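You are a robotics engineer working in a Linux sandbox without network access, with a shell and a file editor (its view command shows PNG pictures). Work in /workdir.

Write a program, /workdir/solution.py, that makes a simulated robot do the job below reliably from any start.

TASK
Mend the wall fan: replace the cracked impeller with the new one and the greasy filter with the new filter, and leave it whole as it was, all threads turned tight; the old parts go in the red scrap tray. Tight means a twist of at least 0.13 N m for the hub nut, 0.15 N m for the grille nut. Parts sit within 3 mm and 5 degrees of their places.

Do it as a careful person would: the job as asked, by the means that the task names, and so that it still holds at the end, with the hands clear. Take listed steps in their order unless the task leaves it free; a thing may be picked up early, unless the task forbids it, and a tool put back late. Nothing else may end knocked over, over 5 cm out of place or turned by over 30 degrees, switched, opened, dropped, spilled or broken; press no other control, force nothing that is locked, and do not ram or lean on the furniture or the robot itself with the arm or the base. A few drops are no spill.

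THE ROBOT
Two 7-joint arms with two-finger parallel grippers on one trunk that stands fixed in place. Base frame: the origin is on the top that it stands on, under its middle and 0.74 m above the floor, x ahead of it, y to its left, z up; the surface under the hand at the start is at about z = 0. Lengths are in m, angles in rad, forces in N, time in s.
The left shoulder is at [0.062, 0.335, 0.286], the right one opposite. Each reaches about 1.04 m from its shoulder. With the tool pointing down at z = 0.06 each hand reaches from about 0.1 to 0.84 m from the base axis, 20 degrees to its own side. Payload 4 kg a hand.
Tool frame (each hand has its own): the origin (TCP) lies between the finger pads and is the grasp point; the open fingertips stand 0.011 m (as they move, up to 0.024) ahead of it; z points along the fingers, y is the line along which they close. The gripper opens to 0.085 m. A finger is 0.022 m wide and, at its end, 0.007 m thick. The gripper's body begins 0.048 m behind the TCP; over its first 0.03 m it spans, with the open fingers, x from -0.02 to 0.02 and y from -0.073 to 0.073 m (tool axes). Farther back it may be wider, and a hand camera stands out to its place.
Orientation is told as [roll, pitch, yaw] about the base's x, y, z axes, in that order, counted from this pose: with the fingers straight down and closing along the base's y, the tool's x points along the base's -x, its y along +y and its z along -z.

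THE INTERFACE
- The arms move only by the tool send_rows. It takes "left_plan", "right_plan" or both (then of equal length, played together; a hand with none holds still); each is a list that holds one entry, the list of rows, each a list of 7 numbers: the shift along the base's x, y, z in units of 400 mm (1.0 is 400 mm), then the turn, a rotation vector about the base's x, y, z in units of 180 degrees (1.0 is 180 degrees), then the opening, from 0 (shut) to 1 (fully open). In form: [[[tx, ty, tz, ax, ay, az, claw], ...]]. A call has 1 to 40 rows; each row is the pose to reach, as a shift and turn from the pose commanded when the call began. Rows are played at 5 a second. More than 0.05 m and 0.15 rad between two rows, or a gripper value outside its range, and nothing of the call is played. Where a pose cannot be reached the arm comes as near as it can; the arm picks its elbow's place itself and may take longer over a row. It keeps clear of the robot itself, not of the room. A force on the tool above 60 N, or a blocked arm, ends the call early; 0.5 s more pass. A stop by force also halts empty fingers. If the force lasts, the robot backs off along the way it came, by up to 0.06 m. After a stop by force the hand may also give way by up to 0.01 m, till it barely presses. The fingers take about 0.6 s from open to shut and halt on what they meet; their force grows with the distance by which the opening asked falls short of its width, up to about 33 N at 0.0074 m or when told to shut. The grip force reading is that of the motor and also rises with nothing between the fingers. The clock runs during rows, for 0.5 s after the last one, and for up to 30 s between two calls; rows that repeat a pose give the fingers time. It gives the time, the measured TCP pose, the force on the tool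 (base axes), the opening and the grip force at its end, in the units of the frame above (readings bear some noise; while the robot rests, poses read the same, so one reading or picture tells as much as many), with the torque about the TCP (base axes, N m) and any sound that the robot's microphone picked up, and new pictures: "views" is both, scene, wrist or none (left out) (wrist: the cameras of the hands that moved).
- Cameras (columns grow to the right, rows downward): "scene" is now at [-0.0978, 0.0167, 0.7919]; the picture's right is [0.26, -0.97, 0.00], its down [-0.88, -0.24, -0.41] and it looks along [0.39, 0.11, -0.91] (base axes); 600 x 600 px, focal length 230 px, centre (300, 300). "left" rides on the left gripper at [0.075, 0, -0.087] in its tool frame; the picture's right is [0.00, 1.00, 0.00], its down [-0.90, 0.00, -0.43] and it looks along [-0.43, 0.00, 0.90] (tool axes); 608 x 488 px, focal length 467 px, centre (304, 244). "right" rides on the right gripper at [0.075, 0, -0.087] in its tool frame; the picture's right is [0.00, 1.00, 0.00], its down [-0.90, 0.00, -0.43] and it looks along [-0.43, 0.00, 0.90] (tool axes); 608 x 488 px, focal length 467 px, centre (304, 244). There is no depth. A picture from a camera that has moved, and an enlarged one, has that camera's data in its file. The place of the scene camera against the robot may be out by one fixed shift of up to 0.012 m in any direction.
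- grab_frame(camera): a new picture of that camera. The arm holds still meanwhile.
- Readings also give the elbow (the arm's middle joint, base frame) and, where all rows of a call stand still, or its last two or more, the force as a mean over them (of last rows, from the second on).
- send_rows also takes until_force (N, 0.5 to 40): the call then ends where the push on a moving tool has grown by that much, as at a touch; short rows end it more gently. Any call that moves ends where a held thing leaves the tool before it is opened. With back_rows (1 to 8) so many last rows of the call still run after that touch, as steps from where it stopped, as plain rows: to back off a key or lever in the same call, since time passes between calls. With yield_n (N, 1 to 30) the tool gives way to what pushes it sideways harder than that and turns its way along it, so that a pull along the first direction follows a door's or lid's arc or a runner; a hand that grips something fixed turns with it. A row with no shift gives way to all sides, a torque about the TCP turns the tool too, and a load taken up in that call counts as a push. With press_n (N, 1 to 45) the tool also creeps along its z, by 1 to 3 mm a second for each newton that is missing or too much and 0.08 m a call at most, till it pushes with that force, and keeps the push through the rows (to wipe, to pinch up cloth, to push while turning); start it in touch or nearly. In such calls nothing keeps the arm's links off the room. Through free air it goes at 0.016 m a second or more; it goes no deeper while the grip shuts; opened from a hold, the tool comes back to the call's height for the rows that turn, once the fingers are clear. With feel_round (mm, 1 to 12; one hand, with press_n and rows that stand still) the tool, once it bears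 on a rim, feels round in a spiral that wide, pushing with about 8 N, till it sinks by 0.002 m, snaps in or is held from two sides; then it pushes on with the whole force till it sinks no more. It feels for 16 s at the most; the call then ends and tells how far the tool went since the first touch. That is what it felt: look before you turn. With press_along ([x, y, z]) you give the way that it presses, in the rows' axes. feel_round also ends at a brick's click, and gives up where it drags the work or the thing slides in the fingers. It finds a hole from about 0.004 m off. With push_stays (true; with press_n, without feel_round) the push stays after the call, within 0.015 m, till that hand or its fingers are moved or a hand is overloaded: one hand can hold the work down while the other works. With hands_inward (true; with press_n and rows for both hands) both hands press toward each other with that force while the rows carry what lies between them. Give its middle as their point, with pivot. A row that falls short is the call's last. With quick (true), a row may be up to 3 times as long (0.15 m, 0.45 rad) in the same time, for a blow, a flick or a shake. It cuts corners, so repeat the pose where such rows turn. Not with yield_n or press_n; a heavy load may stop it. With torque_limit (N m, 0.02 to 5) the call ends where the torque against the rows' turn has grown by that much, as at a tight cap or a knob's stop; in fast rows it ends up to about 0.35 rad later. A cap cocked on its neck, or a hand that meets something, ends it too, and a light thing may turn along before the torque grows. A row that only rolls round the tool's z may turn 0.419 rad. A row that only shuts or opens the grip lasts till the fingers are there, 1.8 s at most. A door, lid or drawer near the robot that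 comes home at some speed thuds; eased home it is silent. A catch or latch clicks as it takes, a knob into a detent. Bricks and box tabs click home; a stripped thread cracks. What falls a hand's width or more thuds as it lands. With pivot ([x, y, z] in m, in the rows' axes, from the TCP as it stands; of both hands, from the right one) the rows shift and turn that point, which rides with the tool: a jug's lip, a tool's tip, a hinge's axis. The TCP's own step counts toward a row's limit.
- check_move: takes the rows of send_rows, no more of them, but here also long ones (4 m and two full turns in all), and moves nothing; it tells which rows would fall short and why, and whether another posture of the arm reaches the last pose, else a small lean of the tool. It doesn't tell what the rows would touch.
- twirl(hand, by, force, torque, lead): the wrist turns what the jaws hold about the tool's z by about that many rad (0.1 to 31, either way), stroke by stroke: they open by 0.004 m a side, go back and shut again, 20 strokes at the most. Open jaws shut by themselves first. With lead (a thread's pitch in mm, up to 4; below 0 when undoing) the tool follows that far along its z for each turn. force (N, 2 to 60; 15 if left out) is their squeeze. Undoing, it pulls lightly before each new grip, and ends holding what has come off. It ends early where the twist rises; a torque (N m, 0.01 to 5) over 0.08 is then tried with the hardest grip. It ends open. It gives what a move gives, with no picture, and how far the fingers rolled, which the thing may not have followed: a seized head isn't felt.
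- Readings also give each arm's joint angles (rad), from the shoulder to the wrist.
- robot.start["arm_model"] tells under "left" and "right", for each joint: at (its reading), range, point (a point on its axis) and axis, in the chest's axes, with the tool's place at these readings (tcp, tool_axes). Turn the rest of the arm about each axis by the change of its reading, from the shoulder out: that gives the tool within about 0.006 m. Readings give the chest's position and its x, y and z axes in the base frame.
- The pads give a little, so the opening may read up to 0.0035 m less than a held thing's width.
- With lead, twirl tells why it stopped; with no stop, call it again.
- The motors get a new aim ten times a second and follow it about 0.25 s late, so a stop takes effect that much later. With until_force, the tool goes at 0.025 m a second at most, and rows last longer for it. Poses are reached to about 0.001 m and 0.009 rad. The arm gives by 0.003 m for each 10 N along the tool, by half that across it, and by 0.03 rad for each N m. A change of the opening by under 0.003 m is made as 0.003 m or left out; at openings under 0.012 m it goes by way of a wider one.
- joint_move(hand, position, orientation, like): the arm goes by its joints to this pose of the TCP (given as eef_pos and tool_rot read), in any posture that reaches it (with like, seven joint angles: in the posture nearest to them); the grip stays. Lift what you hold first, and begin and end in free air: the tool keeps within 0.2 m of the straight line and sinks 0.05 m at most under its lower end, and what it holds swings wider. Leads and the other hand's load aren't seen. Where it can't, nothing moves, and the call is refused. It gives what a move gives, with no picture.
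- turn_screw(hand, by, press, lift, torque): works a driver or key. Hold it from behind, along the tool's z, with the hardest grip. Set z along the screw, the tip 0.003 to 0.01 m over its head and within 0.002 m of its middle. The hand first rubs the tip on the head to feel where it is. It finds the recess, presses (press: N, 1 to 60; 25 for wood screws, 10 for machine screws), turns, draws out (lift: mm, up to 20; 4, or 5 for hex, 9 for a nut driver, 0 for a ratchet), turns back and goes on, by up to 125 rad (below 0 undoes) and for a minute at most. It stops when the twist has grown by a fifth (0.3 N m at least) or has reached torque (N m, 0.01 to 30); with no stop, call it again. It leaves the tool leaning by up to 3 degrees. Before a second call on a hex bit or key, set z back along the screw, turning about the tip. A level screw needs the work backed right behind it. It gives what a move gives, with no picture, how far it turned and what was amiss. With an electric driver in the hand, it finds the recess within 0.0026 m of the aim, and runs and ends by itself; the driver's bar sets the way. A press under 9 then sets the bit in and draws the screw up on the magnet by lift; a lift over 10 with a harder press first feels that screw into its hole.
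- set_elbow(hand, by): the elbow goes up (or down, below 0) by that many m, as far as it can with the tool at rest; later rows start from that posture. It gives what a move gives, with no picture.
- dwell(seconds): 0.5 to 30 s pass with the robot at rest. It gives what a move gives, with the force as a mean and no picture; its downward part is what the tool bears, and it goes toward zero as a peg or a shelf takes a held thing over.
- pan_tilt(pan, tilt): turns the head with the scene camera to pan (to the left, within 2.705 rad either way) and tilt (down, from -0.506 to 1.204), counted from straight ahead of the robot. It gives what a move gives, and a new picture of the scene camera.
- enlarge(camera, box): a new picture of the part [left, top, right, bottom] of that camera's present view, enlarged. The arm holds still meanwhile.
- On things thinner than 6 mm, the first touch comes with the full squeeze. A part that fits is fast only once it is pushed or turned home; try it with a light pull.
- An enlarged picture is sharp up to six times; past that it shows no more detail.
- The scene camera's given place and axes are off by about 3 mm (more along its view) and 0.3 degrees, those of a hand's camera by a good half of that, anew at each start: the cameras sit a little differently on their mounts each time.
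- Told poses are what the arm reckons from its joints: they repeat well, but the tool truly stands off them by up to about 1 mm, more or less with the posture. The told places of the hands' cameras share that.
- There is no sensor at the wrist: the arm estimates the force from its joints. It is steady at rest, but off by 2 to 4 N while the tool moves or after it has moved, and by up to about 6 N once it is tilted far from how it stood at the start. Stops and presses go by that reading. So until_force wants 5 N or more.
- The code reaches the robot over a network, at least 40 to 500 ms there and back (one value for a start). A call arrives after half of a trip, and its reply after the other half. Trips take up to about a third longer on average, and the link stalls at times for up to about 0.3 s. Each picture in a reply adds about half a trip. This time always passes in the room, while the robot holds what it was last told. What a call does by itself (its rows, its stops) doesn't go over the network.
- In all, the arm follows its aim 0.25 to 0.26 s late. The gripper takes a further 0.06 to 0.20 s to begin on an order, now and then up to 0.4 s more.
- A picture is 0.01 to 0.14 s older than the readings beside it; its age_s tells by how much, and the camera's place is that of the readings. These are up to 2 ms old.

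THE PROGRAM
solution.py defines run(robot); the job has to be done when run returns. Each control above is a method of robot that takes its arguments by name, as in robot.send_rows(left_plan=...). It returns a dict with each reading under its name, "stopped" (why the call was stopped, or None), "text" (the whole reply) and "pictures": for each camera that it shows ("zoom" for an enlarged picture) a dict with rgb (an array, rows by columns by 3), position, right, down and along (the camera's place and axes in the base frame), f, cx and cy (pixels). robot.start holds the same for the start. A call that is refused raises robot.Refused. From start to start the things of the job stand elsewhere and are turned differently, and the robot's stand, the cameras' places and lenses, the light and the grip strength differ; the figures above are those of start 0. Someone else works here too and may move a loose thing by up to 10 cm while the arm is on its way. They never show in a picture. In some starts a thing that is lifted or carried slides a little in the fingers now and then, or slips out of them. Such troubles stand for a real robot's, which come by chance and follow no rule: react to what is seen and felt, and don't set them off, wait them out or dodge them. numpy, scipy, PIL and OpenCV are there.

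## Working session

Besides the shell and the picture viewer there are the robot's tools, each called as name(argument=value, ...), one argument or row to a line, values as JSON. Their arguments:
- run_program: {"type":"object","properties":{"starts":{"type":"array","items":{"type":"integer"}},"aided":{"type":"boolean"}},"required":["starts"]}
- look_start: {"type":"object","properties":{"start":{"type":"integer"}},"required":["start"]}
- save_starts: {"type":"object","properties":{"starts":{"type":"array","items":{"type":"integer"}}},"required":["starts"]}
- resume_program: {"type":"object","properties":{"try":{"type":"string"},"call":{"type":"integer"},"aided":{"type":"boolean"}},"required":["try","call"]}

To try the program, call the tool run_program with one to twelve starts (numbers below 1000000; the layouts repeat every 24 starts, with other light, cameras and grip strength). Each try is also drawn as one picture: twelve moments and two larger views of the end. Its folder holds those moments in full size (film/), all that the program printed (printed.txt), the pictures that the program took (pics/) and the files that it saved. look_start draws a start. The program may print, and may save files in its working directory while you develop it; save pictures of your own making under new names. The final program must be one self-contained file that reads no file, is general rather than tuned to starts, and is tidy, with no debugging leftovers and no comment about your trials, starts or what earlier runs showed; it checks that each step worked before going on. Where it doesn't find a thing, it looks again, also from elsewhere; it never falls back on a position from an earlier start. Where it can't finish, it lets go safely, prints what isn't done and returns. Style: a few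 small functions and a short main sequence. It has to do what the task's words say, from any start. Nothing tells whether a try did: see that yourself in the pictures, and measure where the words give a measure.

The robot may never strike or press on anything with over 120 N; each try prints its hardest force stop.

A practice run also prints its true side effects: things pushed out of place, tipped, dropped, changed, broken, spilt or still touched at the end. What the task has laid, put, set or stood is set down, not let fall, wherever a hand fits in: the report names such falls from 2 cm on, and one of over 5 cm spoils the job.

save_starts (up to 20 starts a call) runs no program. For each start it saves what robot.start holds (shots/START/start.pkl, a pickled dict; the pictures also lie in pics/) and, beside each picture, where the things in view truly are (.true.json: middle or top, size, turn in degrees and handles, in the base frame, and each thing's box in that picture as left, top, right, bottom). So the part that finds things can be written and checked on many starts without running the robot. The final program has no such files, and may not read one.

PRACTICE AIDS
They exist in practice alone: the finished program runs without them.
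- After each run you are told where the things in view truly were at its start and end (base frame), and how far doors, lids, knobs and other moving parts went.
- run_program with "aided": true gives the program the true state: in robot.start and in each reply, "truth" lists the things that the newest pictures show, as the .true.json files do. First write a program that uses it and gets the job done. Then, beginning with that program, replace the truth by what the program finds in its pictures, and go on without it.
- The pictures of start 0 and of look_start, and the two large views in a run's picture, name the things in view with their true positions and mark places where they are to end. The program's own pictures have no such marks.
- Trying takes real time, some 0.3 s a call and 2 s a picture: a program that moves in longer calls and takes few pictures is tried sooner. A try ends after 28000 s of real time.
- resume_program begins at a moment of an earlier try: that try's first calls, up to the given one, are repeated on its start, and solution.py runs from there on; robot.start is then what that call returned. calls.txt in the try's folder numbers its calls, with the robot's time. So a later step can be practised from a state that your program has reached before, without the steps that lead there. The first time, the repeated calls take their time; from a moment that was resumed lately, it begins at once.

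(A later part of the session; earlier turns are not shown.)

```bash
cd /workdir; cat src/g_handle.py src/h_steps.py
```

```text
# ---------------------------------------------------------------- moving, looking and handling

def travel(bench, goal, opening=None):
    """Take the hand, and what it holds, to the goal or as low over it as is clear."""
    arm = bench.arm
    points = hand_shape(max(arm.width, opening or 0))
    if bench.held:
        load = placed(bench.held.footprint(), bench.in_hand())
        points = np.vstack([points, attitude(arm.pose).inv().apply(load - arm.pose[:3])])
    way = route(bench, goal, points)
    if way[0, 2] > arm.pose[2] + 0.004:
        arm.follow([arm.pose + UP * (way[0, 2] - arm.pose[2])], 0.03)
    arm.follow(way[1:], 0.03 if bench.held else 0.04, opening)


def hover(bench, place, z, turn=-PI):
    """Bring the empty hand to where its camera looks down on a place."""
    arm = bench.arm
    polar = np.r_[np.clip(apart(place, arm.shoulder), 0.22, 0.6), arm.heading(place), z, turn, 0, 0]
    for _ in range(8):
        goal = arm.cartesian(polar)
        goal[:2] -= turned([0.02, 0], goal[3])
        if bench.rise_needed(goal, hand_shape(0.07), 0.025) < 0.33 - z:
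            break
        polar[0] += 0.04 * np.sign(0.3 - polar[0])
    travel(bench, goal, 0.07)


def stand_aside(bench):
    """Swing the working arm out of the head's view."""
    goal = bench.arm.cartesian([0.33, 2.1, 0.33, -PI, 0, 0])
    bench.arm.follow([bench.arm.pose + UP * max(0.33 - bench.arm.pose[2], 0)] if bench.table is None else [bench.arm.pose])
    travel(bench, goal)


def lookouts(bench, near):
    """Ever wider views, each with the place and the radius to search: from here, from higher up, then from all over."""
    yield bench.look(), near, 0.12
    ring_round = [bench.arm.cartesian([radius, heading, 0, 0, 0, 0]) for radius in (0.3, 0.55) for heading in np.arange(-2.4, 1.7, 0.5)]
    places = [place for place in sorted(ring_round, key=lambda place: apart(place, near)) if bench.table.holds(place)]
    for place, turn in [(near, -2.0), (near, -4.6)] + [(place, -PI) for place in places]:
        try:
            hover(bench, place, 0.26, turn)
        except Trouble:
            continue
        yield bench.look(), level(place, 0, near[3]), 0.25


def find(bench, thing):
    for view, near, radius in lookouts(bench, thing.pose):
        if bench.see(view, thing, near, radius):
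            return
    raise Trouble(f'the {thing.name} is nowhere to be seen')


def approach(bench, part, plan):
    """Bring the open fingers round a part, following it if it is moved. `plan` gives the hand's pose on it."""
    arm, opening = bench.arm, part.width + (0.013 if part.radius else 0.024)
    for _ in range(6):
        above = plan() + UP * HOVER
        if arm.reaches(above - np.r_[turned([0.02, 0], above[3]), 0, 0, 0, 0]) and not above[4]:
            above[:2] -= turned([0.02, 0], above[3])
        travel(bench, above, opening + 0.02)
        find(bench, part)
        hand = plan()
        if apart(hand, arm.pose) > 0.04 or abs(hand - arm.pose)[3:].max() > 0.35 or arm.pose[2] > above[2] + 0.1:
            continue
        arm.follow([hand + UP * (arm.pose[2] - hand[2])], opening=opening)
        if arm.lower(hand) < 0.003:
            pose = bench.spot(bench.look(), part, part.pose, 0.005)
            if pose is not None and apart(pose, hand) < (0.0035 if bench.mount.any() else 0.006):
                bench.set_pose(part, pose)
                return
        arm.follow([arm.pose + UP * (above[2] - arm.pose[2])])
    raise Trouble(f'the fingers did not get round the {part.name}')


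def take_hold(bench, part):
    """Shut the fingers on the part between them and note how it lies in them."""
    arm = bench.arm
    arm.grip(0)
    if abs(arm.width - part.width + 0.001) > 0.004:
        raise Trouble(f'the fingers did not shut on the {part.name}')
    pose = level(arm.pose, arm.pose[2] - part.pinch - 0.01 * abs(arm.pose[4]), part.pose[3])
    bench.held, bench.hold = part, (pose, arm.pose)
    if part.seat:
        bench.set_fitted(part, False)
    measure_hold(bench, bench.look())


def measure_hold(bench, view):
    """See how the held part lies in the fingers."""
    part, guess = bench.held, bench.in_hand()
    play = LOOSE if part.period else LOOSE * (1, 1, 0.2, 0, 0, 0)
    starts = [guess] + search(view, part.outline, guess, 0.012, part.period if part.radius else 0)[:1]
    pose, share = max((fit(view, part.outline, start, play) for start in starts), key=lambda one: one[1])
    if share > GOOD - 0.15:
        bench.hold = pose, bench.arm.pose


def pick(bench, part, targets, leans=LEANS):
    """Take a part in such a way that it can go to one of the poses that `targets` gives."""
    def plan():
        hand = plan_grip(bench, part, targets(), leans)
        if hand is None:
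            raise Trouble(f'there is no way to grip the {part.name}')
        return hand
    approach(bench, part, plan)
    take_hold(bench, part)
    lift(bench)


def lift(bench):
    """Draw the held part straight up, clear of what it stood on or in."""
    foot = bench.in_hand()[2]
    clear = 0.122 if bench.held.seat and bench.fan.holds(bench.arm.pose) else foot + 0.012
    if bench.arm.follow([bench.arm.pose + UP * max(clear - foot, 0.012)], 0.005, until_force=20):
        raise Trouble(f'the {bench.held.name} is stuck')


def hand_at(bench, target, yaw=None):
    """The hand's pose when the held part stands at the target; with a round part the hand takes the yaw given."""
    now = bench.in_hand()
    target = level(target, target[2], target[3] if yaw is None else now[3] + yaw - bench.arm.pose[3])
    hand = carried(bench.arm.pose, now, target)
    hand[3] = bench.arm.heading(hand) + (hand[3] - bench.arm.heading(hand)) % (2 * PI) - 2 * PI
    return hand


def plan_place(bench, targets):
    """The first of the targets to which the held part can go as it is held, and the hand's yaw there if that is free."""
    part, lean = bench.held, hand_at(bench, bench.in_hand())[4]
    for target in targets:
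        hand, cost = hand_for(bench, part, target, lean, bench.arm.pose[3] - bench.in_hand()[3])
        if cost < np.inf:
            return target, hand[3] if part.radius else None
    raise Trouble(f'there is no place for the {part.name}')


def release(bench):
    """Let go of the held part where it stands, and draw the hand up."""
    arm, part = bench.arm, bench.held
    bench.set_pose(part, bench.in_hand() * (1, 1, 1, 1, 0, 0))
    bench.held = None
    arm.grip(part.width + 0.013)
    arm.follow([arm.pose + UP * HOVER], 0.02)


def set_down(bench, targets):
    """Stand the held part at the first of these poses that suits, and see where it has come to rest."""
    arm, part = bench.arm, bench.held
    target, yaw = plan_place(bench, targets)
    travel(bench, hand_at(bench, target, yaw) + UP * 0.015)
    measure_hold(bench, bench.look())
    if arm.lower(hand_at(bench, target, yaw), 0.008) > 0.007:
        arm.follow([arm.pose + UP * 0.015])
        raise Trouble(f'something is in the way of the {part.name}')
    release(bench)
    find(bench, part)


def let_go(bench):
    """After a trouble: set down what the hand still holds, and bring the hand up."""
    arm, part = bench.arm, bench.held
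    if part and arm.width > part.width - 0.006:
        try:
            lift(bench)
            return set_down(bench, free_spots(bench, part, arm.pose))
        except Trouble:
            if bench.held and arm.width > part.width - 0.006:
                arm.lower(arm.pose - UP * bench.in_hand()[2], 0.008)
                return release(bench)
    if bench.held:
        bench.set_pose(part, level(bench.in_hand(), 0, bench.in_hand()[3]))
        bench.held = None
    arm.grip(max(arm.opening, arm.width + 0.012))
    arm.follow([arm.pose + UP * max(0.16 - arm.pose[2], 0.02)])


# ---------------------------------------------------------------- threads and seats

STROKE = TURN_HIGH - TURN_LOW
TIGHT = 0.22    # N m, with a margin over what either nut needs


def on_axis(bench, nut, height, turn):
    """The hand's pose on a nut that stands so far up its thread."""
    return level(nut.pose, nut.seat[1] + height + nut.pinch, bench.arm.heading(nut.pose) + turn)


def stroke(bench, nut, height, way):
    """Take a new grip on the nut and turn it as far as the wrist goes: 1 undoes it, -1 does it up. Tell if it bound."""
    arm, share = bench.arm, np.linspace(0, 1, 13)[:, None]
    start = on_axis(bench, nut, height, TURN_LOW if way > 0 else TURN_HIGH)
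    if abs(start[3] - arm.pose[3]) > 0.05:
        arm.play(arm.pose + share * YAW * (start[3] - arm.pose[3]), nut.width + 0.012)
    arm.follow([start])
    turning = arm.pose + share * way * STROKE * (YAW + UP * nut.pitch / (2 * PI))
    return arm.play(turning, 0, **({} if way > 0 else {'torque_limit': 0.3}))


def unscrew(bench, nut):
    """Undo a nut and lift it off."""
    approach(bench, nut, lambda: on_axis(bench, nut, max(nut.pose[2] - nut.seat[1], 0), TURN_LOW))
    for height in np.arange(0, nut.travel - nut.pitch, STROKE * nut.pitch / (2 * PI)):
        stroke(bench, nut, height, 1)
    if 'still held' not in bench.arm.twirl(by=-31, force=20, lead=-1000 * nut.pitch)[0]:
        raise Trouble(f'the {nut.name} has not come off')
    take_hold(bench, nut)
    lift(bench)


def run_down(bench, nut):
    """Start the held nut, which stands on the tip of its thread, and turn it most of the way down."""
    arm, start, rise = bench.arm, bench.in_hand(), STROKE * nut.pitch / (2 * PI)
    arm.follow([carried(arm.pose, start, start - share * (STROKE * YAW + rise * UP)) for share in np.linspace(0, 1, 20)])
    nut.pose, bench.held = bench.seat_of(nut), None
    bench.set_fitted(nut, True)
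    for height in np.arange(nut.travel - rise, 1.2 * rise, -rise):
        if stroke(bench, nut, height, -1):
            break


def tighten(bench, nut):
    """Turn the nut between the fingers until it takes the torque, and once more to be sure that it stays."""
    for by in (20, 2, 2):
        stopped, rolled = bench.arm.twirl(by=by, force=15, torque=TIGHT, lead=1000 * nut.pitch)
        if 'torque' in stopped and rolled < 0.3:
            return
    raise Trouble(f'the {nut.name} has not come tight')


def seats(bench, part):
    seat = bench.seat_of(part) + UP * part.travel
    return [seat, seat + YAW * PI] if part is bench.new_filter else [seat]


def lower_into_seat(bench, part):
    """Line the held part up over its place in the fan and lower it until it sits there."""
    arm = bench.arm
    target, yaw = plan_place(bench, seats(bench, part))
    yaw, flip = arm.heading(target) + TURN_HIGH if part.pitch else yaw, target[3] - bench.fan.pose[3]
    for nudge in [(0, 0), (0, 0), *turned([0.0013, 0], np.arange(4) * PI / 2)]:
        for _ in range(3):
            above = hand_at(bench, seats(bench, part)[0] + YAW * flip, yaw)
            travel(bench, above + UP * (0.14 - target[2]))
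            view = bench.look()
            measure_hold(bench, view)
            view.hide(placed(np.vstack([part.footprint(z, 0.002) for z in (0, part.height)]), bench.in_hand()))
            if part is not bench.grille and not bench.see(view, bench.fan, bench.fan.pose, 0.11):
                raise Trouble('the fan is not where it was')
            goal = hand_at(bench, seats(bench, part)[0] + YAW * flip + np.r_[nudge, 0, 0, 0, 0], yaw)
            if apart(goal, arm.pose) < 0.01:
                break
        height = arm.lower(goal, 0.006)
        if abs(height + 0.001) < 0.003:
            return
        arm.follow([arm.pose + UP * (0.125 - bench.in_hand()[2])], 0.01)
    raise Trouble(f'the {part.name} does not go into its place')


def sits_right(bench, part):
    """Look whether a part lies in its place in the fan."""
    view = bench.look()
    bench.see(view, bench.fan, bench.fan.pose, 0.02)
    seat = bench.seat_of(part)
    pose = bench.spot(view, part, seat, 0.008, LOOSE * (0.05, 0.05, 1, 1, 1, 1) if part.pitch else LOOSE)
    return pose is not None and np.linalg.norm(pose[:3] - seat[:3]) < 0.0028 and abs(pose[4:]).max() < 0.05


# ---------------------------------------------------------------- the steps

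def survey(bench):
    """Get both arms out of the head's view and find everything on the table."""
    if bench.other_arm.pose[2] < 0.7:
        bench.other_arm.raise_high()
    stand_aside(bench)
    things, middle = [bench.leaflet, bench.fan, bench.tray, bench.new_filter, bench.new_impeller], level((0.25, 0.15))
    views = [bench.overview(bench.robot.grab_frame(camera='scene')['pictures']['scene'])]
    for pan in (None, 0.8, -0.2):
        if pan and any(thing.pose is None for thing in things):
            views.append(bench.overview(bench.robot.pan_tilt(pan=pan, tilt=1.2)['pictures']['scene']))
        for thing in things:
            if thing.pose is None:
                bench.see(views[-1], thing, middle, 0.65)
    if bench.leaflet.pose is None or bench.fan.pose is None:
        raise Trouble('the fan or the leaflet is not to be seen')
    if bench.table is None:
        bench.note_table(views[0])
    for thing in things:
        if thing.pose is None and not any(bench.see(view, thing, *where) for view, *where in lookouts(bench, middle)):
            raise Trouble(f'the {thing.name} is nowhere to be seen')


def make_room(bench):
    """If the fan stands too close to the arm to be worked on, move it a little."""
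    fan = bench.fan
    for place in work_places(bench):
        if apart(place, fan.pose) == 0 and place[3] == fan.pose[3]:
            return
        if plan_grip(bench, fan, [place]) is not None:
            pick(bench, fan, lambda: [place])
            bench.home = fan.pose if bench.home is None else bench.home
            return set_down(bench, [place])
    raise Trouble('there is no room to work on the fan')


def calibrate(bench):
    """Look at the fan from all sides to learn how the hand's camera sits on its mount."""
    views, poses = [], []
    for turn, z in ((-1.1, 0.21), (-2.5, 0.16), (-3.9, 0.21), (-5.3, 0.17)):
        hover(bench, bench.fan.pose, z, turn)
        views.append(bench.look())
        poses.append(bench.spot(views[-1], bench.fan, bench.fan.pose, 0.03, LOOSE))
        if poses[-1] is None or apart(poses[-1], poses[0]) > 0.012:
            find(bench, bench.fan)
            raise Trouble('the fan is not where it was')
    bench.mount, pose = find_mount(views, bench.fan.outline, poses)
    bench.set_pose(bench.fan, pose)


def take_off(bench, part):
    """Take a part off the fan and stand it on the table."""
    def spots():
        return free_spots(bench, part, bench.fan.pose)
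    if part.fitted and part.pitch:
        unscrew(bench, part)
    else:
        pick(bench, part, spots)
    set_down(bench, spots())


def scrap(bench, part):
    """Take an old part out of the fan and lay it in the tray."""
    tray = bench.tray

    def spots():
        ends = [tray.pose[:2] + turned([x, y], tray.pose[3]) for y in (0, -0.01, 0.01)[:3 if part.radius else 1] for x in (-0.064, 0.064)]
        return [level(end, 0.004, tray.pose[3] + k * PI / 2) for end in ends for k in range(1 if part.radius else 4)
                if all(other.distance(end) > 0.055 for other in bench.obstacles(part, tray))]
    hover(bench, tray.pose, 0.24)
    find(bench, tray)
    pick(bench, part, spots)
    set_down(bench, spots())
    hover(bench, tray.pose, 0.24)
    find(bench, tray)
    if not tray.holds(placed(part.footprint(), part.pose), 0.002).all():
        raise Trouble(f'the {part.name} is not in the tray')


def fetch(bench, part):
    """Take up a part with the hand upright; if it lies badly for that, first move it to a better place."""
    for _ in range(3):
        if plan_grip(bench, part, seats(bench, part), [0]) is not None:
            return pick(bench, part, lambda: seats(bench, part), [0])
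        pick(bench, part, lambda: free_spots(bench, part, bench.fan.pose))
        set_down(bench, [spot for spot in free_spots(bench, part, bench.fan.pose)])
    raise Trouble(f'there is no way to grip the {part.name}')


def put_on(bench, part):
    """Put a part in its place in the fan; a nut is turned tight."""
    if part.fitted:
        take_off(bench, part)
    if part is bench.grille:
        hover(bench, bench.fan.pose, 0.2)
        find(bench, bench.fan)
    fetch(bench, part)
    lower_into_seat(bench, part)
    if part.pitch:
        run_down(bench, part)
        tighten(bench, part)
        bench.arm.follow([bench.arm.pose + UP * 0.05], 0.02)
    else:
        release(bench)
        bench.set_fitted(part, True)
    if not sits_right(bench, part):
        raise Trouble(f'the {part.name} does not sit right')


def put_back(bench):
    """Stand the fan where it stood."""
    if bench.home is not None:
        pick(bench, bench.fan, lambda: [bench.home * (1, 1, 0, 1, 0, 0)])
        set_down(bench, [bench.home * (1, 1, 0, 1, 0, 0)])
        if apart(bench.fan.pose, bench.home) > 0.02:
            raise Trouble('the fan is not back in its place')


def persist(bench, step, *parts):
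    """Do a step, if need be several times; tell whether it worked."""
    for _ in range(6):
        try:
            step(bench, *parts)
            return True
        except (Trouble, bench.robot.Refused) as trouble:
            print(f'Trouble: {trouble}')
        try:
            let_go(bench)
        except (Trouble, bench.robot.Refused) as trouble:
            print(f'Trouble: {trouble}')
    return False


def run(robot):
    bench = Bench(robot)
    steps = [('find the things', survey),
             ('make room to work', make_room),
             ('set up the camera', calibrate),
             ('take off the first grille nut', take_off, bench.nuts[0]),
             ('take off the second grille nut', take_off, bench.nuts[1]),
             ('take off the grille', take_off, bench.grille),
             ('scrap the greasy filter', scrap, bench.old_filter),
             ('take off the hub nut', take_off, bench.hub_nut),
             ('scrap the cracked impeller', scrap, bench.old_impeller),
             ('fit the new impeller', put_on, bench.new_impeller),
             ('tighten the hub nut', put_on, bench.hub_nut),
             ('fit the new filter', put_on, bench.new_filter),
             ('fit the grille', put_on, bench.grille),
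             ('tighten the first grille nut', put_on, bench.nuts[0]),
             ('tighten the second grille nut', put_on, bench.nuts[1]),
             ('put the fan back', put_back)]
    while steps and persist(bench, *steps[0][1:]):
        steps.pop(0)
    persist(bench, stand_aside)
    print('Not done: ' + '; '.join(step[0] for step in steps) if steps else 'The fan is mended.')
```

```bash
cd /workdir; ls runs/017_start0 runs/017_start0/pics | head -60; cat runs/017_start0/calls.txt | head -40; ls shots/0 shots/0/pics; cat shots/0/pics/*scene.true.json; cat dev/t_survey.py; cat dev/lib1.py
```

```text
runs/017_start0:
calls.txt
film
film.png
log.pkl
pics
printed.txt
solution.py

runs/017_start0/pics:
000_left.json
000_left.png
000_right.json
000_right.png
000_scene.json
000_scene.png
007_scene.json
007_scene.png
008_zoom.json
008_zoom.png
013_right.json
013_right.png
018_right.json
018_right.png
025_right.json
025_right.png
036_right.json
036_right.png
041_right.json
041_right.png
048_right.json
048_right.png
059_right.json
059_right.png
061_right.json
061_right.png
064_right.json
064_right.png
066_right.json
066_right.png
1 0.8 s send_rows
2 7.0 s send_rows
3 7.9 s send_rows
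4 12.5 s send_rows
5 12.7 s grab_frame
6 13.1 s enlarge
7 14.8 s send_rows
8 21.3 s send_rows
9 23.0 s send_rows
10 23.3 s grab_frame
11 24.3 s send_rows
12 25.7 s send_rows
13 27.0 s send_rows
14 27.2 s grab_frame
15 28.3 s send_rows
16 29.6 s send_rows
17 30.7 s send_rows
18 31.8 s send_rows
19 33.1 s send_rows
20 33.4 s grab_frame
21 35.2 s send_rows
22 36.7 s send_rows
23 38.9 s send_rows
24 45.4 s send_rows
25 47.1 s send_rows
26 50.5 s send_rows
27 52.2 s send_rows
28 52.4 s grab_frame
29 53.5 s send_rows
30 54.8 s send_rows
31 56.3 s send_rows
32 56.6 s grab_frame
33 57.6 s send_rows
34 59.1 s send_rows
35 60.2 s send_rows
36 61.3 s send_rows
37 62.6 s send_rows
38 62.9 s grab_frame
39 65.0 s send_rows
40 66.3 s send_rows
shots/0:
pics
start.pkl

shots/0/pics:
000_left.json
000_left.png
000_left.true.json
000_right.json
000_right.png
000_right.true.json
000_scene.json
000_scene.png
000_scene.true.json
{"time_s": 0.0, "things": [{"name": "fan housing", "centre": [0.141, 0.17, 0.055], "size": [0.17, 0.17, 0.11], "yaw": -90.0, "tilt": 0, "foot_top_z": [0.0, 0.11], "box": [244, 295, 306, 351]}, {"name": "new impeller", "centre": [0.252, -0.064, 0.012], "size": [0.103, 0.104, 0.024], "yaw": -11.0, "tilt": 0, "foot_top_z": [0.0, 0.024], "box": [332, 297, 360, 324]}, {"name": "new filter", "centre": [0.376, -0.226, 0.011], "size": [0.124, 0.124, 0.021], "yaw": 70.0, "tilt": 0, "foot_top_z": [0.0, 0.021], "box": [372, 272, 415, 312]}, {"name": "fan grille", "centre": [0.141, 0.17, 0.097], "size": [0.17, 0.17, 0.036], "yaw": -90.0, "tilt": 0, "foot_top_z": [0.079, 0.115], "box": [240, 285, 306, 346]}, {"name": "grille nut", "centre": [0.141, 0.244, 0.107], "size": [0.027, 0.027, 0.016], "yaw": -90.0, "tilt": 0, "foot_top_z": [0.099, 0.115], "box": [248, 302, 257, 310]}, {"name":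 "grille nut", "centre": [0.14, 0.096, 0.107], "size": [0.027, 0.027, 0.016], "yaw": -90.0, "tilt": 0, "foot_top_z": [0.099, 0.115], "box": [292, 313, 301, 322]}, {"name": "greasy filter", "centre": [0.141, 0.17, 0.083], "size": [0.124, 0.124, 0.021], "yaw": -90.0, "tilt": 0, "foot_top_z": [0.072, 0.093], "box": [251, 295, 298, 337]}, {"name": "red scrap tray", "top": [0.26, 0.44, 0.004], "size": [0.27, 0.15], "yaw": -90.0}, {"name": "red scrap tray", "centre": [0.26, 0.44, 0.013], "size": [0.28, 0.16, 0.025], "yaw": -90.0, "tilt": 0, "foot_top_z": [0.0, 0.025], "box": [188, 252, 260, 303]}, {"name": "leaflet", "centre": [0.545, 0.185, 0.133], "size": [0.42, 0.193, 0.265], "yaw": -89.0, "tilt": 0, "foot_top_z": [0.0, 0.265], "box": [247, 162, 366, 264]}]}import sys,pickle,json,time
exec(open('/workdir/dev/final.py').read())
class Fake: pass
ims=[]
for s in map(int,sys.argv[1:]):
    L=pickle.load(open(f'runs/017_start{s}/log.pkl','rb'))
    tr={t['name']:t for t in json.load(open(f'shots/{s}/pics/000_scene.true.json'))['things'] if 'centre' in t}
    r=Fake(); r.start=pickle.load(open(f'shots/{s}/start.pkl','rb')); b=Bench(r)
    b.arm.elbow=np.array([0.0,0.46,0.68]); pic=L[0]['pics']['scene']; v=b.overview(pic); im=pic['rgb'].copy(); im[v.clear==0]//=2
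    out=[]; t0=time.time()
    for th,n in ((b.leaflet,'leaflet'),(b.fan,'fan housing'),(b.tray,'red scrap tray'),(b.new_filter,'new filter'),(b.new_impeller,'new impeller')):
        if b.see(v,th,level((0.25,0.15)),0.65): out.append(f"{n[-6:]} {np.round((th.pose[:2]-tr[n]['centre'][:2])*1000).astype(int)} q{fit(v,th.outline,th.pose,FLAT)[1]:.2f}")
        else: out.append(n+' MISSING')
    b.note_table(v); print(s,' | '.join(out),'table',np.round(b.table.pose[[0,1,3]],2),np.round(b.table.half,3),round(time.time()-t0,1))
    cv2.polylines(im,[v.project(placed(np.c_[box(*b.table.half),np.zeros(5)],b.table.pose)).astype('i4')],True,(0,255,0),1)
    im[(v.clear>0),2]=255; ims.append(im)
while len(ims)%3: ims.append(ims[0]*0)
cv2.imwrite('/tmp/a.png',np.vstack([np.hstack(ims[i:i+3]) for i in range(0,min(len(ims),6),3)])[...,::-1])
import numpy as np, pickle, cv2, time
from scipy.spatial.transform import Rotation as Rot
R0 = np.diag([-1.0, 1.0, -1.0])
SH = {'left': np.array([0.06, 0.33]), 'right': np.array([0.06, -0.33])}
def rpy2R(rpy): return Rot.from_euler('xyz', rpy).as_matrix() @ R0
def wrap(a): return (a + np.pi) % (2*np.pi) - np.pi
def short(rep, side):
    return ' | '.join(l.replace(side+'_','') for l in rep['text'].split('\n') if not l.startswith(('left' if side=='right' else 'right','chest','head')))
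def tr(rep, *names):
    return [(t['name'], t['centre'], t['yaw'], t['tilt']) for t in rep.get('truth',[]) if 'centre' in t and (t['name'] in names or not names)]
def save(rep, name): pickle.dump(rep, open(name+'.pkl', 'wb'))
class Arm:
    def __init__(s, robot, side, rep=None):
        s.r, s.side = robot, side
        rep = rep or robot.start
        if side+'_eef_pos' not in rep: rep = robot.dwell(seconds=0.5)
        s.take(rep); s.sync(); s.claw = 0.0 if rep[side+'_grip_force'] > 10 else min(1.0, s.width/0.085)
    def heading(s, p): d = np.array(p[:2]) - SH[s.side]; return np.arctan2(d[1], d[0])
    def take(s, rep):
        s.rep = rep; k = s.side
        s.p = np.array(rep[k+'_eef_pos']); s.R = rpy2R(rep[k+'_tool_rot'])
        s.width = rep[k+'_width']; s.f = np.array(rep[k+'_wrist_force']); s.q = np.array(rep[k+'_joint angles'])
        y = rep[k+'_tool_rot'][2]
        est = s.heading(s.p) - np.pi + (s.q[6] if k == 'right' else -s.q[6])
        s.yaw = est + wrap(y - est)
        return rep
    def sync(s): s.cp, s.cR, s.cyaw = s.p.copy(), s.R.copy(), s.yaw
    def rows(s, way):
        out = []
        for p, yaw, claw in way:
            rv = Rot.from_matrix(rpy2R([0, 0, yaw]) @ s.cR.T).as_rotvec()
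            out.append([float(v) for v in (*((np.array(p) - s.cp)/0.4), *(rv/np.pi), claw)])
        return out
    def play(s, way, quiet=False, **kw):
        for i in range(0, len(way), 40):
            part = way[i:i+40]; t0 = time.time()
            rep = s.take(s.r.send_rows(**{s.side+'_plan': [s.rows(part)]}, **kw))
            s.cp, s.cyaw, s.claw = np.array(part[-1][0]), part[-1][1], part[-1][2]; s.cR = rpy2R([0, 0, s.cyaw])
            if not quiet: print(s.side[0], rep['clock'], np.round(s.p, 4), round(s.yaw, 2), 'e', np.round((s.p - s.cp)*1000, 1), 'f', s.f, 'tz', rep[s.side+'_torque'][2], 'w', s.width, extra(rep))
            if rep['stopped'] or 'press_n' in kw or 'yield_n' in kw: s.sync()
            if rep['stopped']: break
        return rep
    def line(s, p0, y0, p, yaw, claw, step=0.045, astep=0.14):
        d = np.array(p) - p0
        n = max(1, int(np.ceil(max(np.linalg.norm(d)/step, abs(yaw - y0)/astep))))
        return [(p0 + d*i/n, y0 + (yaw - y0)*i/n, claw) for i in range(1, n+1)]
    def move(s, p=None, yaw=None, claw=None, step=0.045, astep=0.14, hold=0, **kw):
        way = s.line(s.cp, s.cyaw, s.cp if p is None else p, s.cyaw if yaw is None else yaw, s.claw if claw is None else claw, step, astep)
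        return s.play(way + [way[-1]]*hold, **kw)
    def check(s, way):
        t0 = time.time(); rep = s.r.check_move(**{s.side+'_plan': [s.rows(way)]})
        return {k: v for k, v in rep.items()}, round(time.time()-t0, 1)
    def pic(s, name=None, *names):
        rep = s.r.grab_frame(camera=s.side)
        if name: save(rep, name)
        print('   pic', name, tr(rep, *names)) if names else 0
        return rep
def T(rep, name): return [t for t in rep['truth'] if t['name']==name and 'centre' in t]
def roll(A, p, y0, y1, claw, rate=0.41):
    n = int(np.ceil(abs(y1-y0)/rate))
    return [(p, y0+(y1-y0)*i/n, claw) for i in range(1, n+1)]

def extra(rep):
    return ' | '.join(l[:130] for l in rep['text'].split('\n') if not l.startswith(('left_','right_','chest','head','clock','left joints','right joints')))
def undo(A, c, z, wide, strokes=9, sign=1, names=()):
    h = A.heading(c); lo, hi = h-5.4, h-0.9
    if sign < 0: lo, hi = hi, lo
    p = np.array([c[0], c[1], z]); op = wide/0.085
    A.move(p+[0,0,0.06], A.cyaw, claw=op)
    A.play(roll(A, A.cp, A.cyaw, lo, op)); A.pic()
    A.move(p, step=0.02)
    for k in range(strokes):
        A.play([(p, lo, 0.0)] + roll(A, p, lo, hi, 0.0))
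        if names: A.pic(None, *names)
        if k == strokes-1: break
        p2 = p + [0,0,0.00072]
        A.play([(p, hi, op)] + [(p2, hi, op)] + roll(A, p2, hi, lo, op), quiet=True); p = p2
    A.move(p+[0,0,0.02], step=0.004, until_force=6)
def setdown(A, xy, z, yaw=None, high=0.18, op=0.5):
    A.move([*A.cp[:2], high]); A.move([*xy, high], yaw); A.move([*xy, z+0.012])
    A.move([*xy, z-0.012], step=0.004, until_force=6); A.move(claw=op); A.pic(); A.move([*xy, high])
```

View /workdir/start0/pics/000_scene.png

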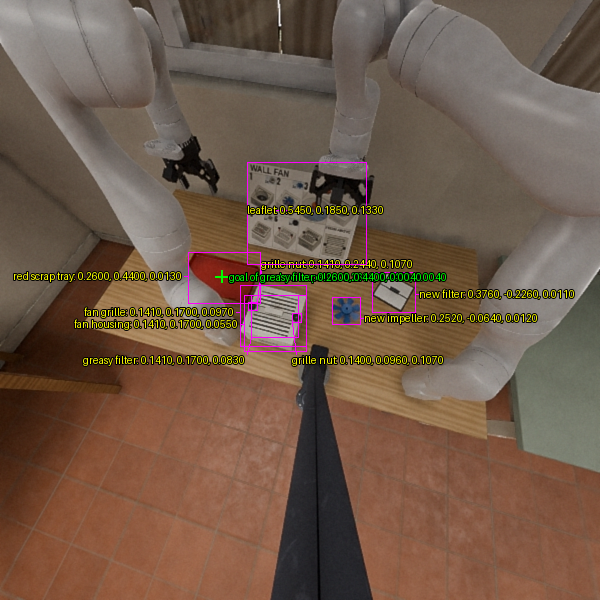

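```bash
cd /workdir; grep -rh -i "rolled" runs/*/printed.txt | head -8; python3 - <<'E'
import pickle
s=pickle.load(open('shots/0/start.pkl','rb'))
print([k for k in s]); print(s['arm_model']['left'].keys()); print(s['arm_model']['left'])
E
grep -n "twirl" dev/e*.py | head
```

```text
clock: 86.5 | right_eef_pos: [0.14, 0.0951, 0.1283] | right_tool_rot: [0.018, -0.01, 0.981] | right_wrist_force: [1.0, 0.0, -1.0] | right_mean force: [1.08, -0.02, -1.01] | right_torque: [0.12, 0.32, 0.03] | right_width: 0.0396 | right_grip_force: 0.0 | right_joint angles: [0.721, 0.766, -1.056, 1.813, 0.777, 1.021, 2.035] | right_elbow: [0.2819, -0.1459, 0.593] | fingers rolled: -12.008 | strokes: 6
clock: 155.4 | right_eef_pos: [0.1406, 0.0957, 0.1298] | right_tool_rot: [0.016, 0.002, 0.421] | right_wrist_force: [-0.6, 0.8, -2.3] | right_mean force: [-0.61, 0.81, -2.28] | right_torque: [0.17, -0.24, -0.11] | right_width: 0.0403 | right_grip_force: 0.0 | right_joint angles: [0.789, 0.693, -0.911, 1.81, 0.654, 0.958, 1.583] | right_elbow: [0.2519, -0.147, 0.613] | fingers rolled: -12.008 | strokes: 5
clock: 226.2 | right_eef_pos: [0.14, 0.0954, 0.1323] | right_tool_rot: [0.011, 0.011, -0.145] | right_wrist_force: [1.3, 1.2, -2.1] | right_mean force: [1.21, 1.33, -2.1] | right_torque: [0.08, 0.33, 0.01] | right_width: 0.0403 | right_grip_force: 0.1 | right_joint angles: [0.867, 0.632, -0.768, 1.806, 0.531, 0.913, 1.129] | right_elbow: [0.224, -0.148, 0.6281] | fingers rolled: -12.008 | strokes: 6
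clock: 235.1 | right_eef_pos: [0.1407, 0.0953, 0.1381] | right_tool_rot: [0.005, -0.012, 1.948] | right_wrist_force: [0.9, 0.1, -3.2] | right_torque: [0.13, 0.06, 0.07] | right_width: 0.0269 | right_grip_force: 32.7 | right_joint angles: [0.651, 0.89, -1.276, 1.791, 0.92, 1.192, 2.878] | right_elbow: [0.3231, -0.142, 0.555] | fingers rolled: -2.094 | strokes: 2 | stopped: it has come off its thread and is still held 15.306452751159668
clock: 619.0 | eef_pos: [0.3144, 0.2817, 0.0802] | tool_rot: [-0.003, 0.005, -2.911] | wrist_force: [1.5, -0.5, 1.2] | mean force: [1.49, -0.45, 1.26] | torque: [0.0, 0.25, -0.02] | width: 0.0388 | grip_force: 0.0 | joint angles: [1.141, 1.052, -0.093, 0.862, 0.089, 1.223, -0.988] | elbow: [0.217, -0.0001, 0.4949] | fingers rolled: 10.228 | strokes: 5 | stopped: the twist at the wrist rose to the torque asked for
clock: 631.4 | eef_pos: [0.3148, 0.2817, 0.0802] | tool_rot: [-0.002, 0.007, -2.97] | wrist_force: [1.1, 1.0, 1.2] | mean force: [1.08, 0.96, 1.14] | torque: [-0.14, 0.16, -0.01] | width: 0.0388 | grip_force: 0.1 | joint angles: [1.148, 1.054, -0.077, 0.86, 0.075, 1.225, -1.042] | elbow: [0.2151, 0.001, 0.4938] | fingers rolled: 0.017 | strokes: 2 | stopped: the twist at the wrist rose to the torque asked for
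clock: 671.3 | eef_pos: [0.3137, 0.2811, 0.0796] | tool_rot: [0.007, 0.003, 2.981] | wrist_force: [-0.4, -1.5, -0.3] | mean force: [-0.29, -1.21, -0.18] | torque: [0.18, -0.07, 0.05] | width: 0.0388 | grip_force: 0.0 | joint angles: [1.148, 1.061, -0.08, 0.845, 0.079, 1.243, -1.374] | elbow: [0.2151, 0.0029, 0.4911] | fingers rolled: 2.007 | strokes: 2
clock: 843.0 | eef_pos: [0.3041, 0.356, 0.1262] | tool_rot: [-0.002, -0.003, -2.979] | wrist_force: [-0.2, -1.6, -1.1] | mean force: [-0.23, -1.55, -1.06] | torque: [0.28, 0.01, 0.07] | width: 0.0396 | grip_force: 0.0 | joint angles: [0.105, 0.178, 0.246, 2.395, -0.077, 0.578, 0.04] | elbow: [0.1361, 0.328, 0.7] | fingers rolled: 6.074 | strokes: 4 | stopped: the twist at the wrist rose to the torque asked for
['stopped', 'text', 'clock', 'left_eef_pos', 'left_tool_rot', 'left_wrist_force', 'left_torque', 'left_width', 'left_grip_force', 'left_joint angles', 'left_elbow', 'right_eef_pos', 'right_tool_rot', 'right_wrist_force', 'right_torque', 'right_width', 'right_grip_force', 'right_joint angles', 'right_elbow', 'chest position', 'chest axes', 'head pan, tilt', 'pictures', 'arm_model']
dict_keys(['at', 'range', 'point', 'axis', 'slides', 'tcp', 'tool_axes'])
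{'at': [0.37158, 0.21363, 0.93445, 1.72281, -0.17837, 1.29469, -2.54085], 'range': [[-3.05433, 3.05433], [-2.19911, 2.19911], [-3.05433, 3.05433], [0.03491, 2.53073], [-3.05433, 3.05433], [-2.04204, 2.04204], [-3.05433, 3.05433]], 'point': [[0.06, 0.33, -0.1283], [0.062, 0.335, 0.0], [0.1058, 0.3247, 0.2056], [0.1507, 0.3032, 0.4101], [0.3194, 0.4112, 0.3522], [0.4036, 0.4687, 0.3233], [0.4037, 0.4685, 0.1559]], 'axis': [[0.0, 0.0, -1.0], [0.3631, 0.9317, 0.0], [0.1976, -0.077, 0.9773], [-0.5165, 0.8391, 0.1706], [0.7936, 0.5439, -0.2726], [-0.5654, 0.8248, -0.0002], [0.0001, -0.0002, -1.0]], 'slides': [False, False, False, False, False, False, False], 'tcp': [0.4037, 0.4685, 0.0138], 'tool_axes': [[-1.0, -0.0002, -0.0001], [-0.0002, 1.0, -0.0002], [0.0001, -0.0002, -1.0]]}
dev/e12.py:4:    rep=B.take(robot.twirl(hand='right', by=14.0, force=15, torque=0.2, lead=1.25)); B.sync(); B.claw=B.width/0.085; print(short(rep,'right')); B.pic(None,*N)
dev/e12.py:5:    rep=B.take(robot.twirl(hand='right', by=3.0, force=15, torque=0.2, lead=1.25)); B.sync(); B.claw=B.width/0.085; print(short(rep,'right')); B.pic(None,*N)
dev/e13.py:4:    rep=B.take(robot.twirl(hand='right', by=2.0, force=15, torque=1.0, lead=1.25)); B.sync(); B.claw=B.width/0.085; print(short(rep,'right')); B.pic(None,'hub nut','fan housing')
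dev/e13.py:28:        rep=A.take(robot.twirl(hand='left', by=14.0 if tq<1 else 2, force=15, torque=tq, lead=1.0)); print(short(rep,'left')); A.pic(None,*N)
dev/e2.py:13:        rep = A.take(robot.twirl(hand='right', by=-12.0, force=20, lead=-1.0)); print(short(rep,'right'))
dev/e3.py:10:        rep = A.take(robot.twirl(hand='right', by=-31.0, force=20, lead=-1.0)); print(short(rep,'right'), time.time()-t0)
```

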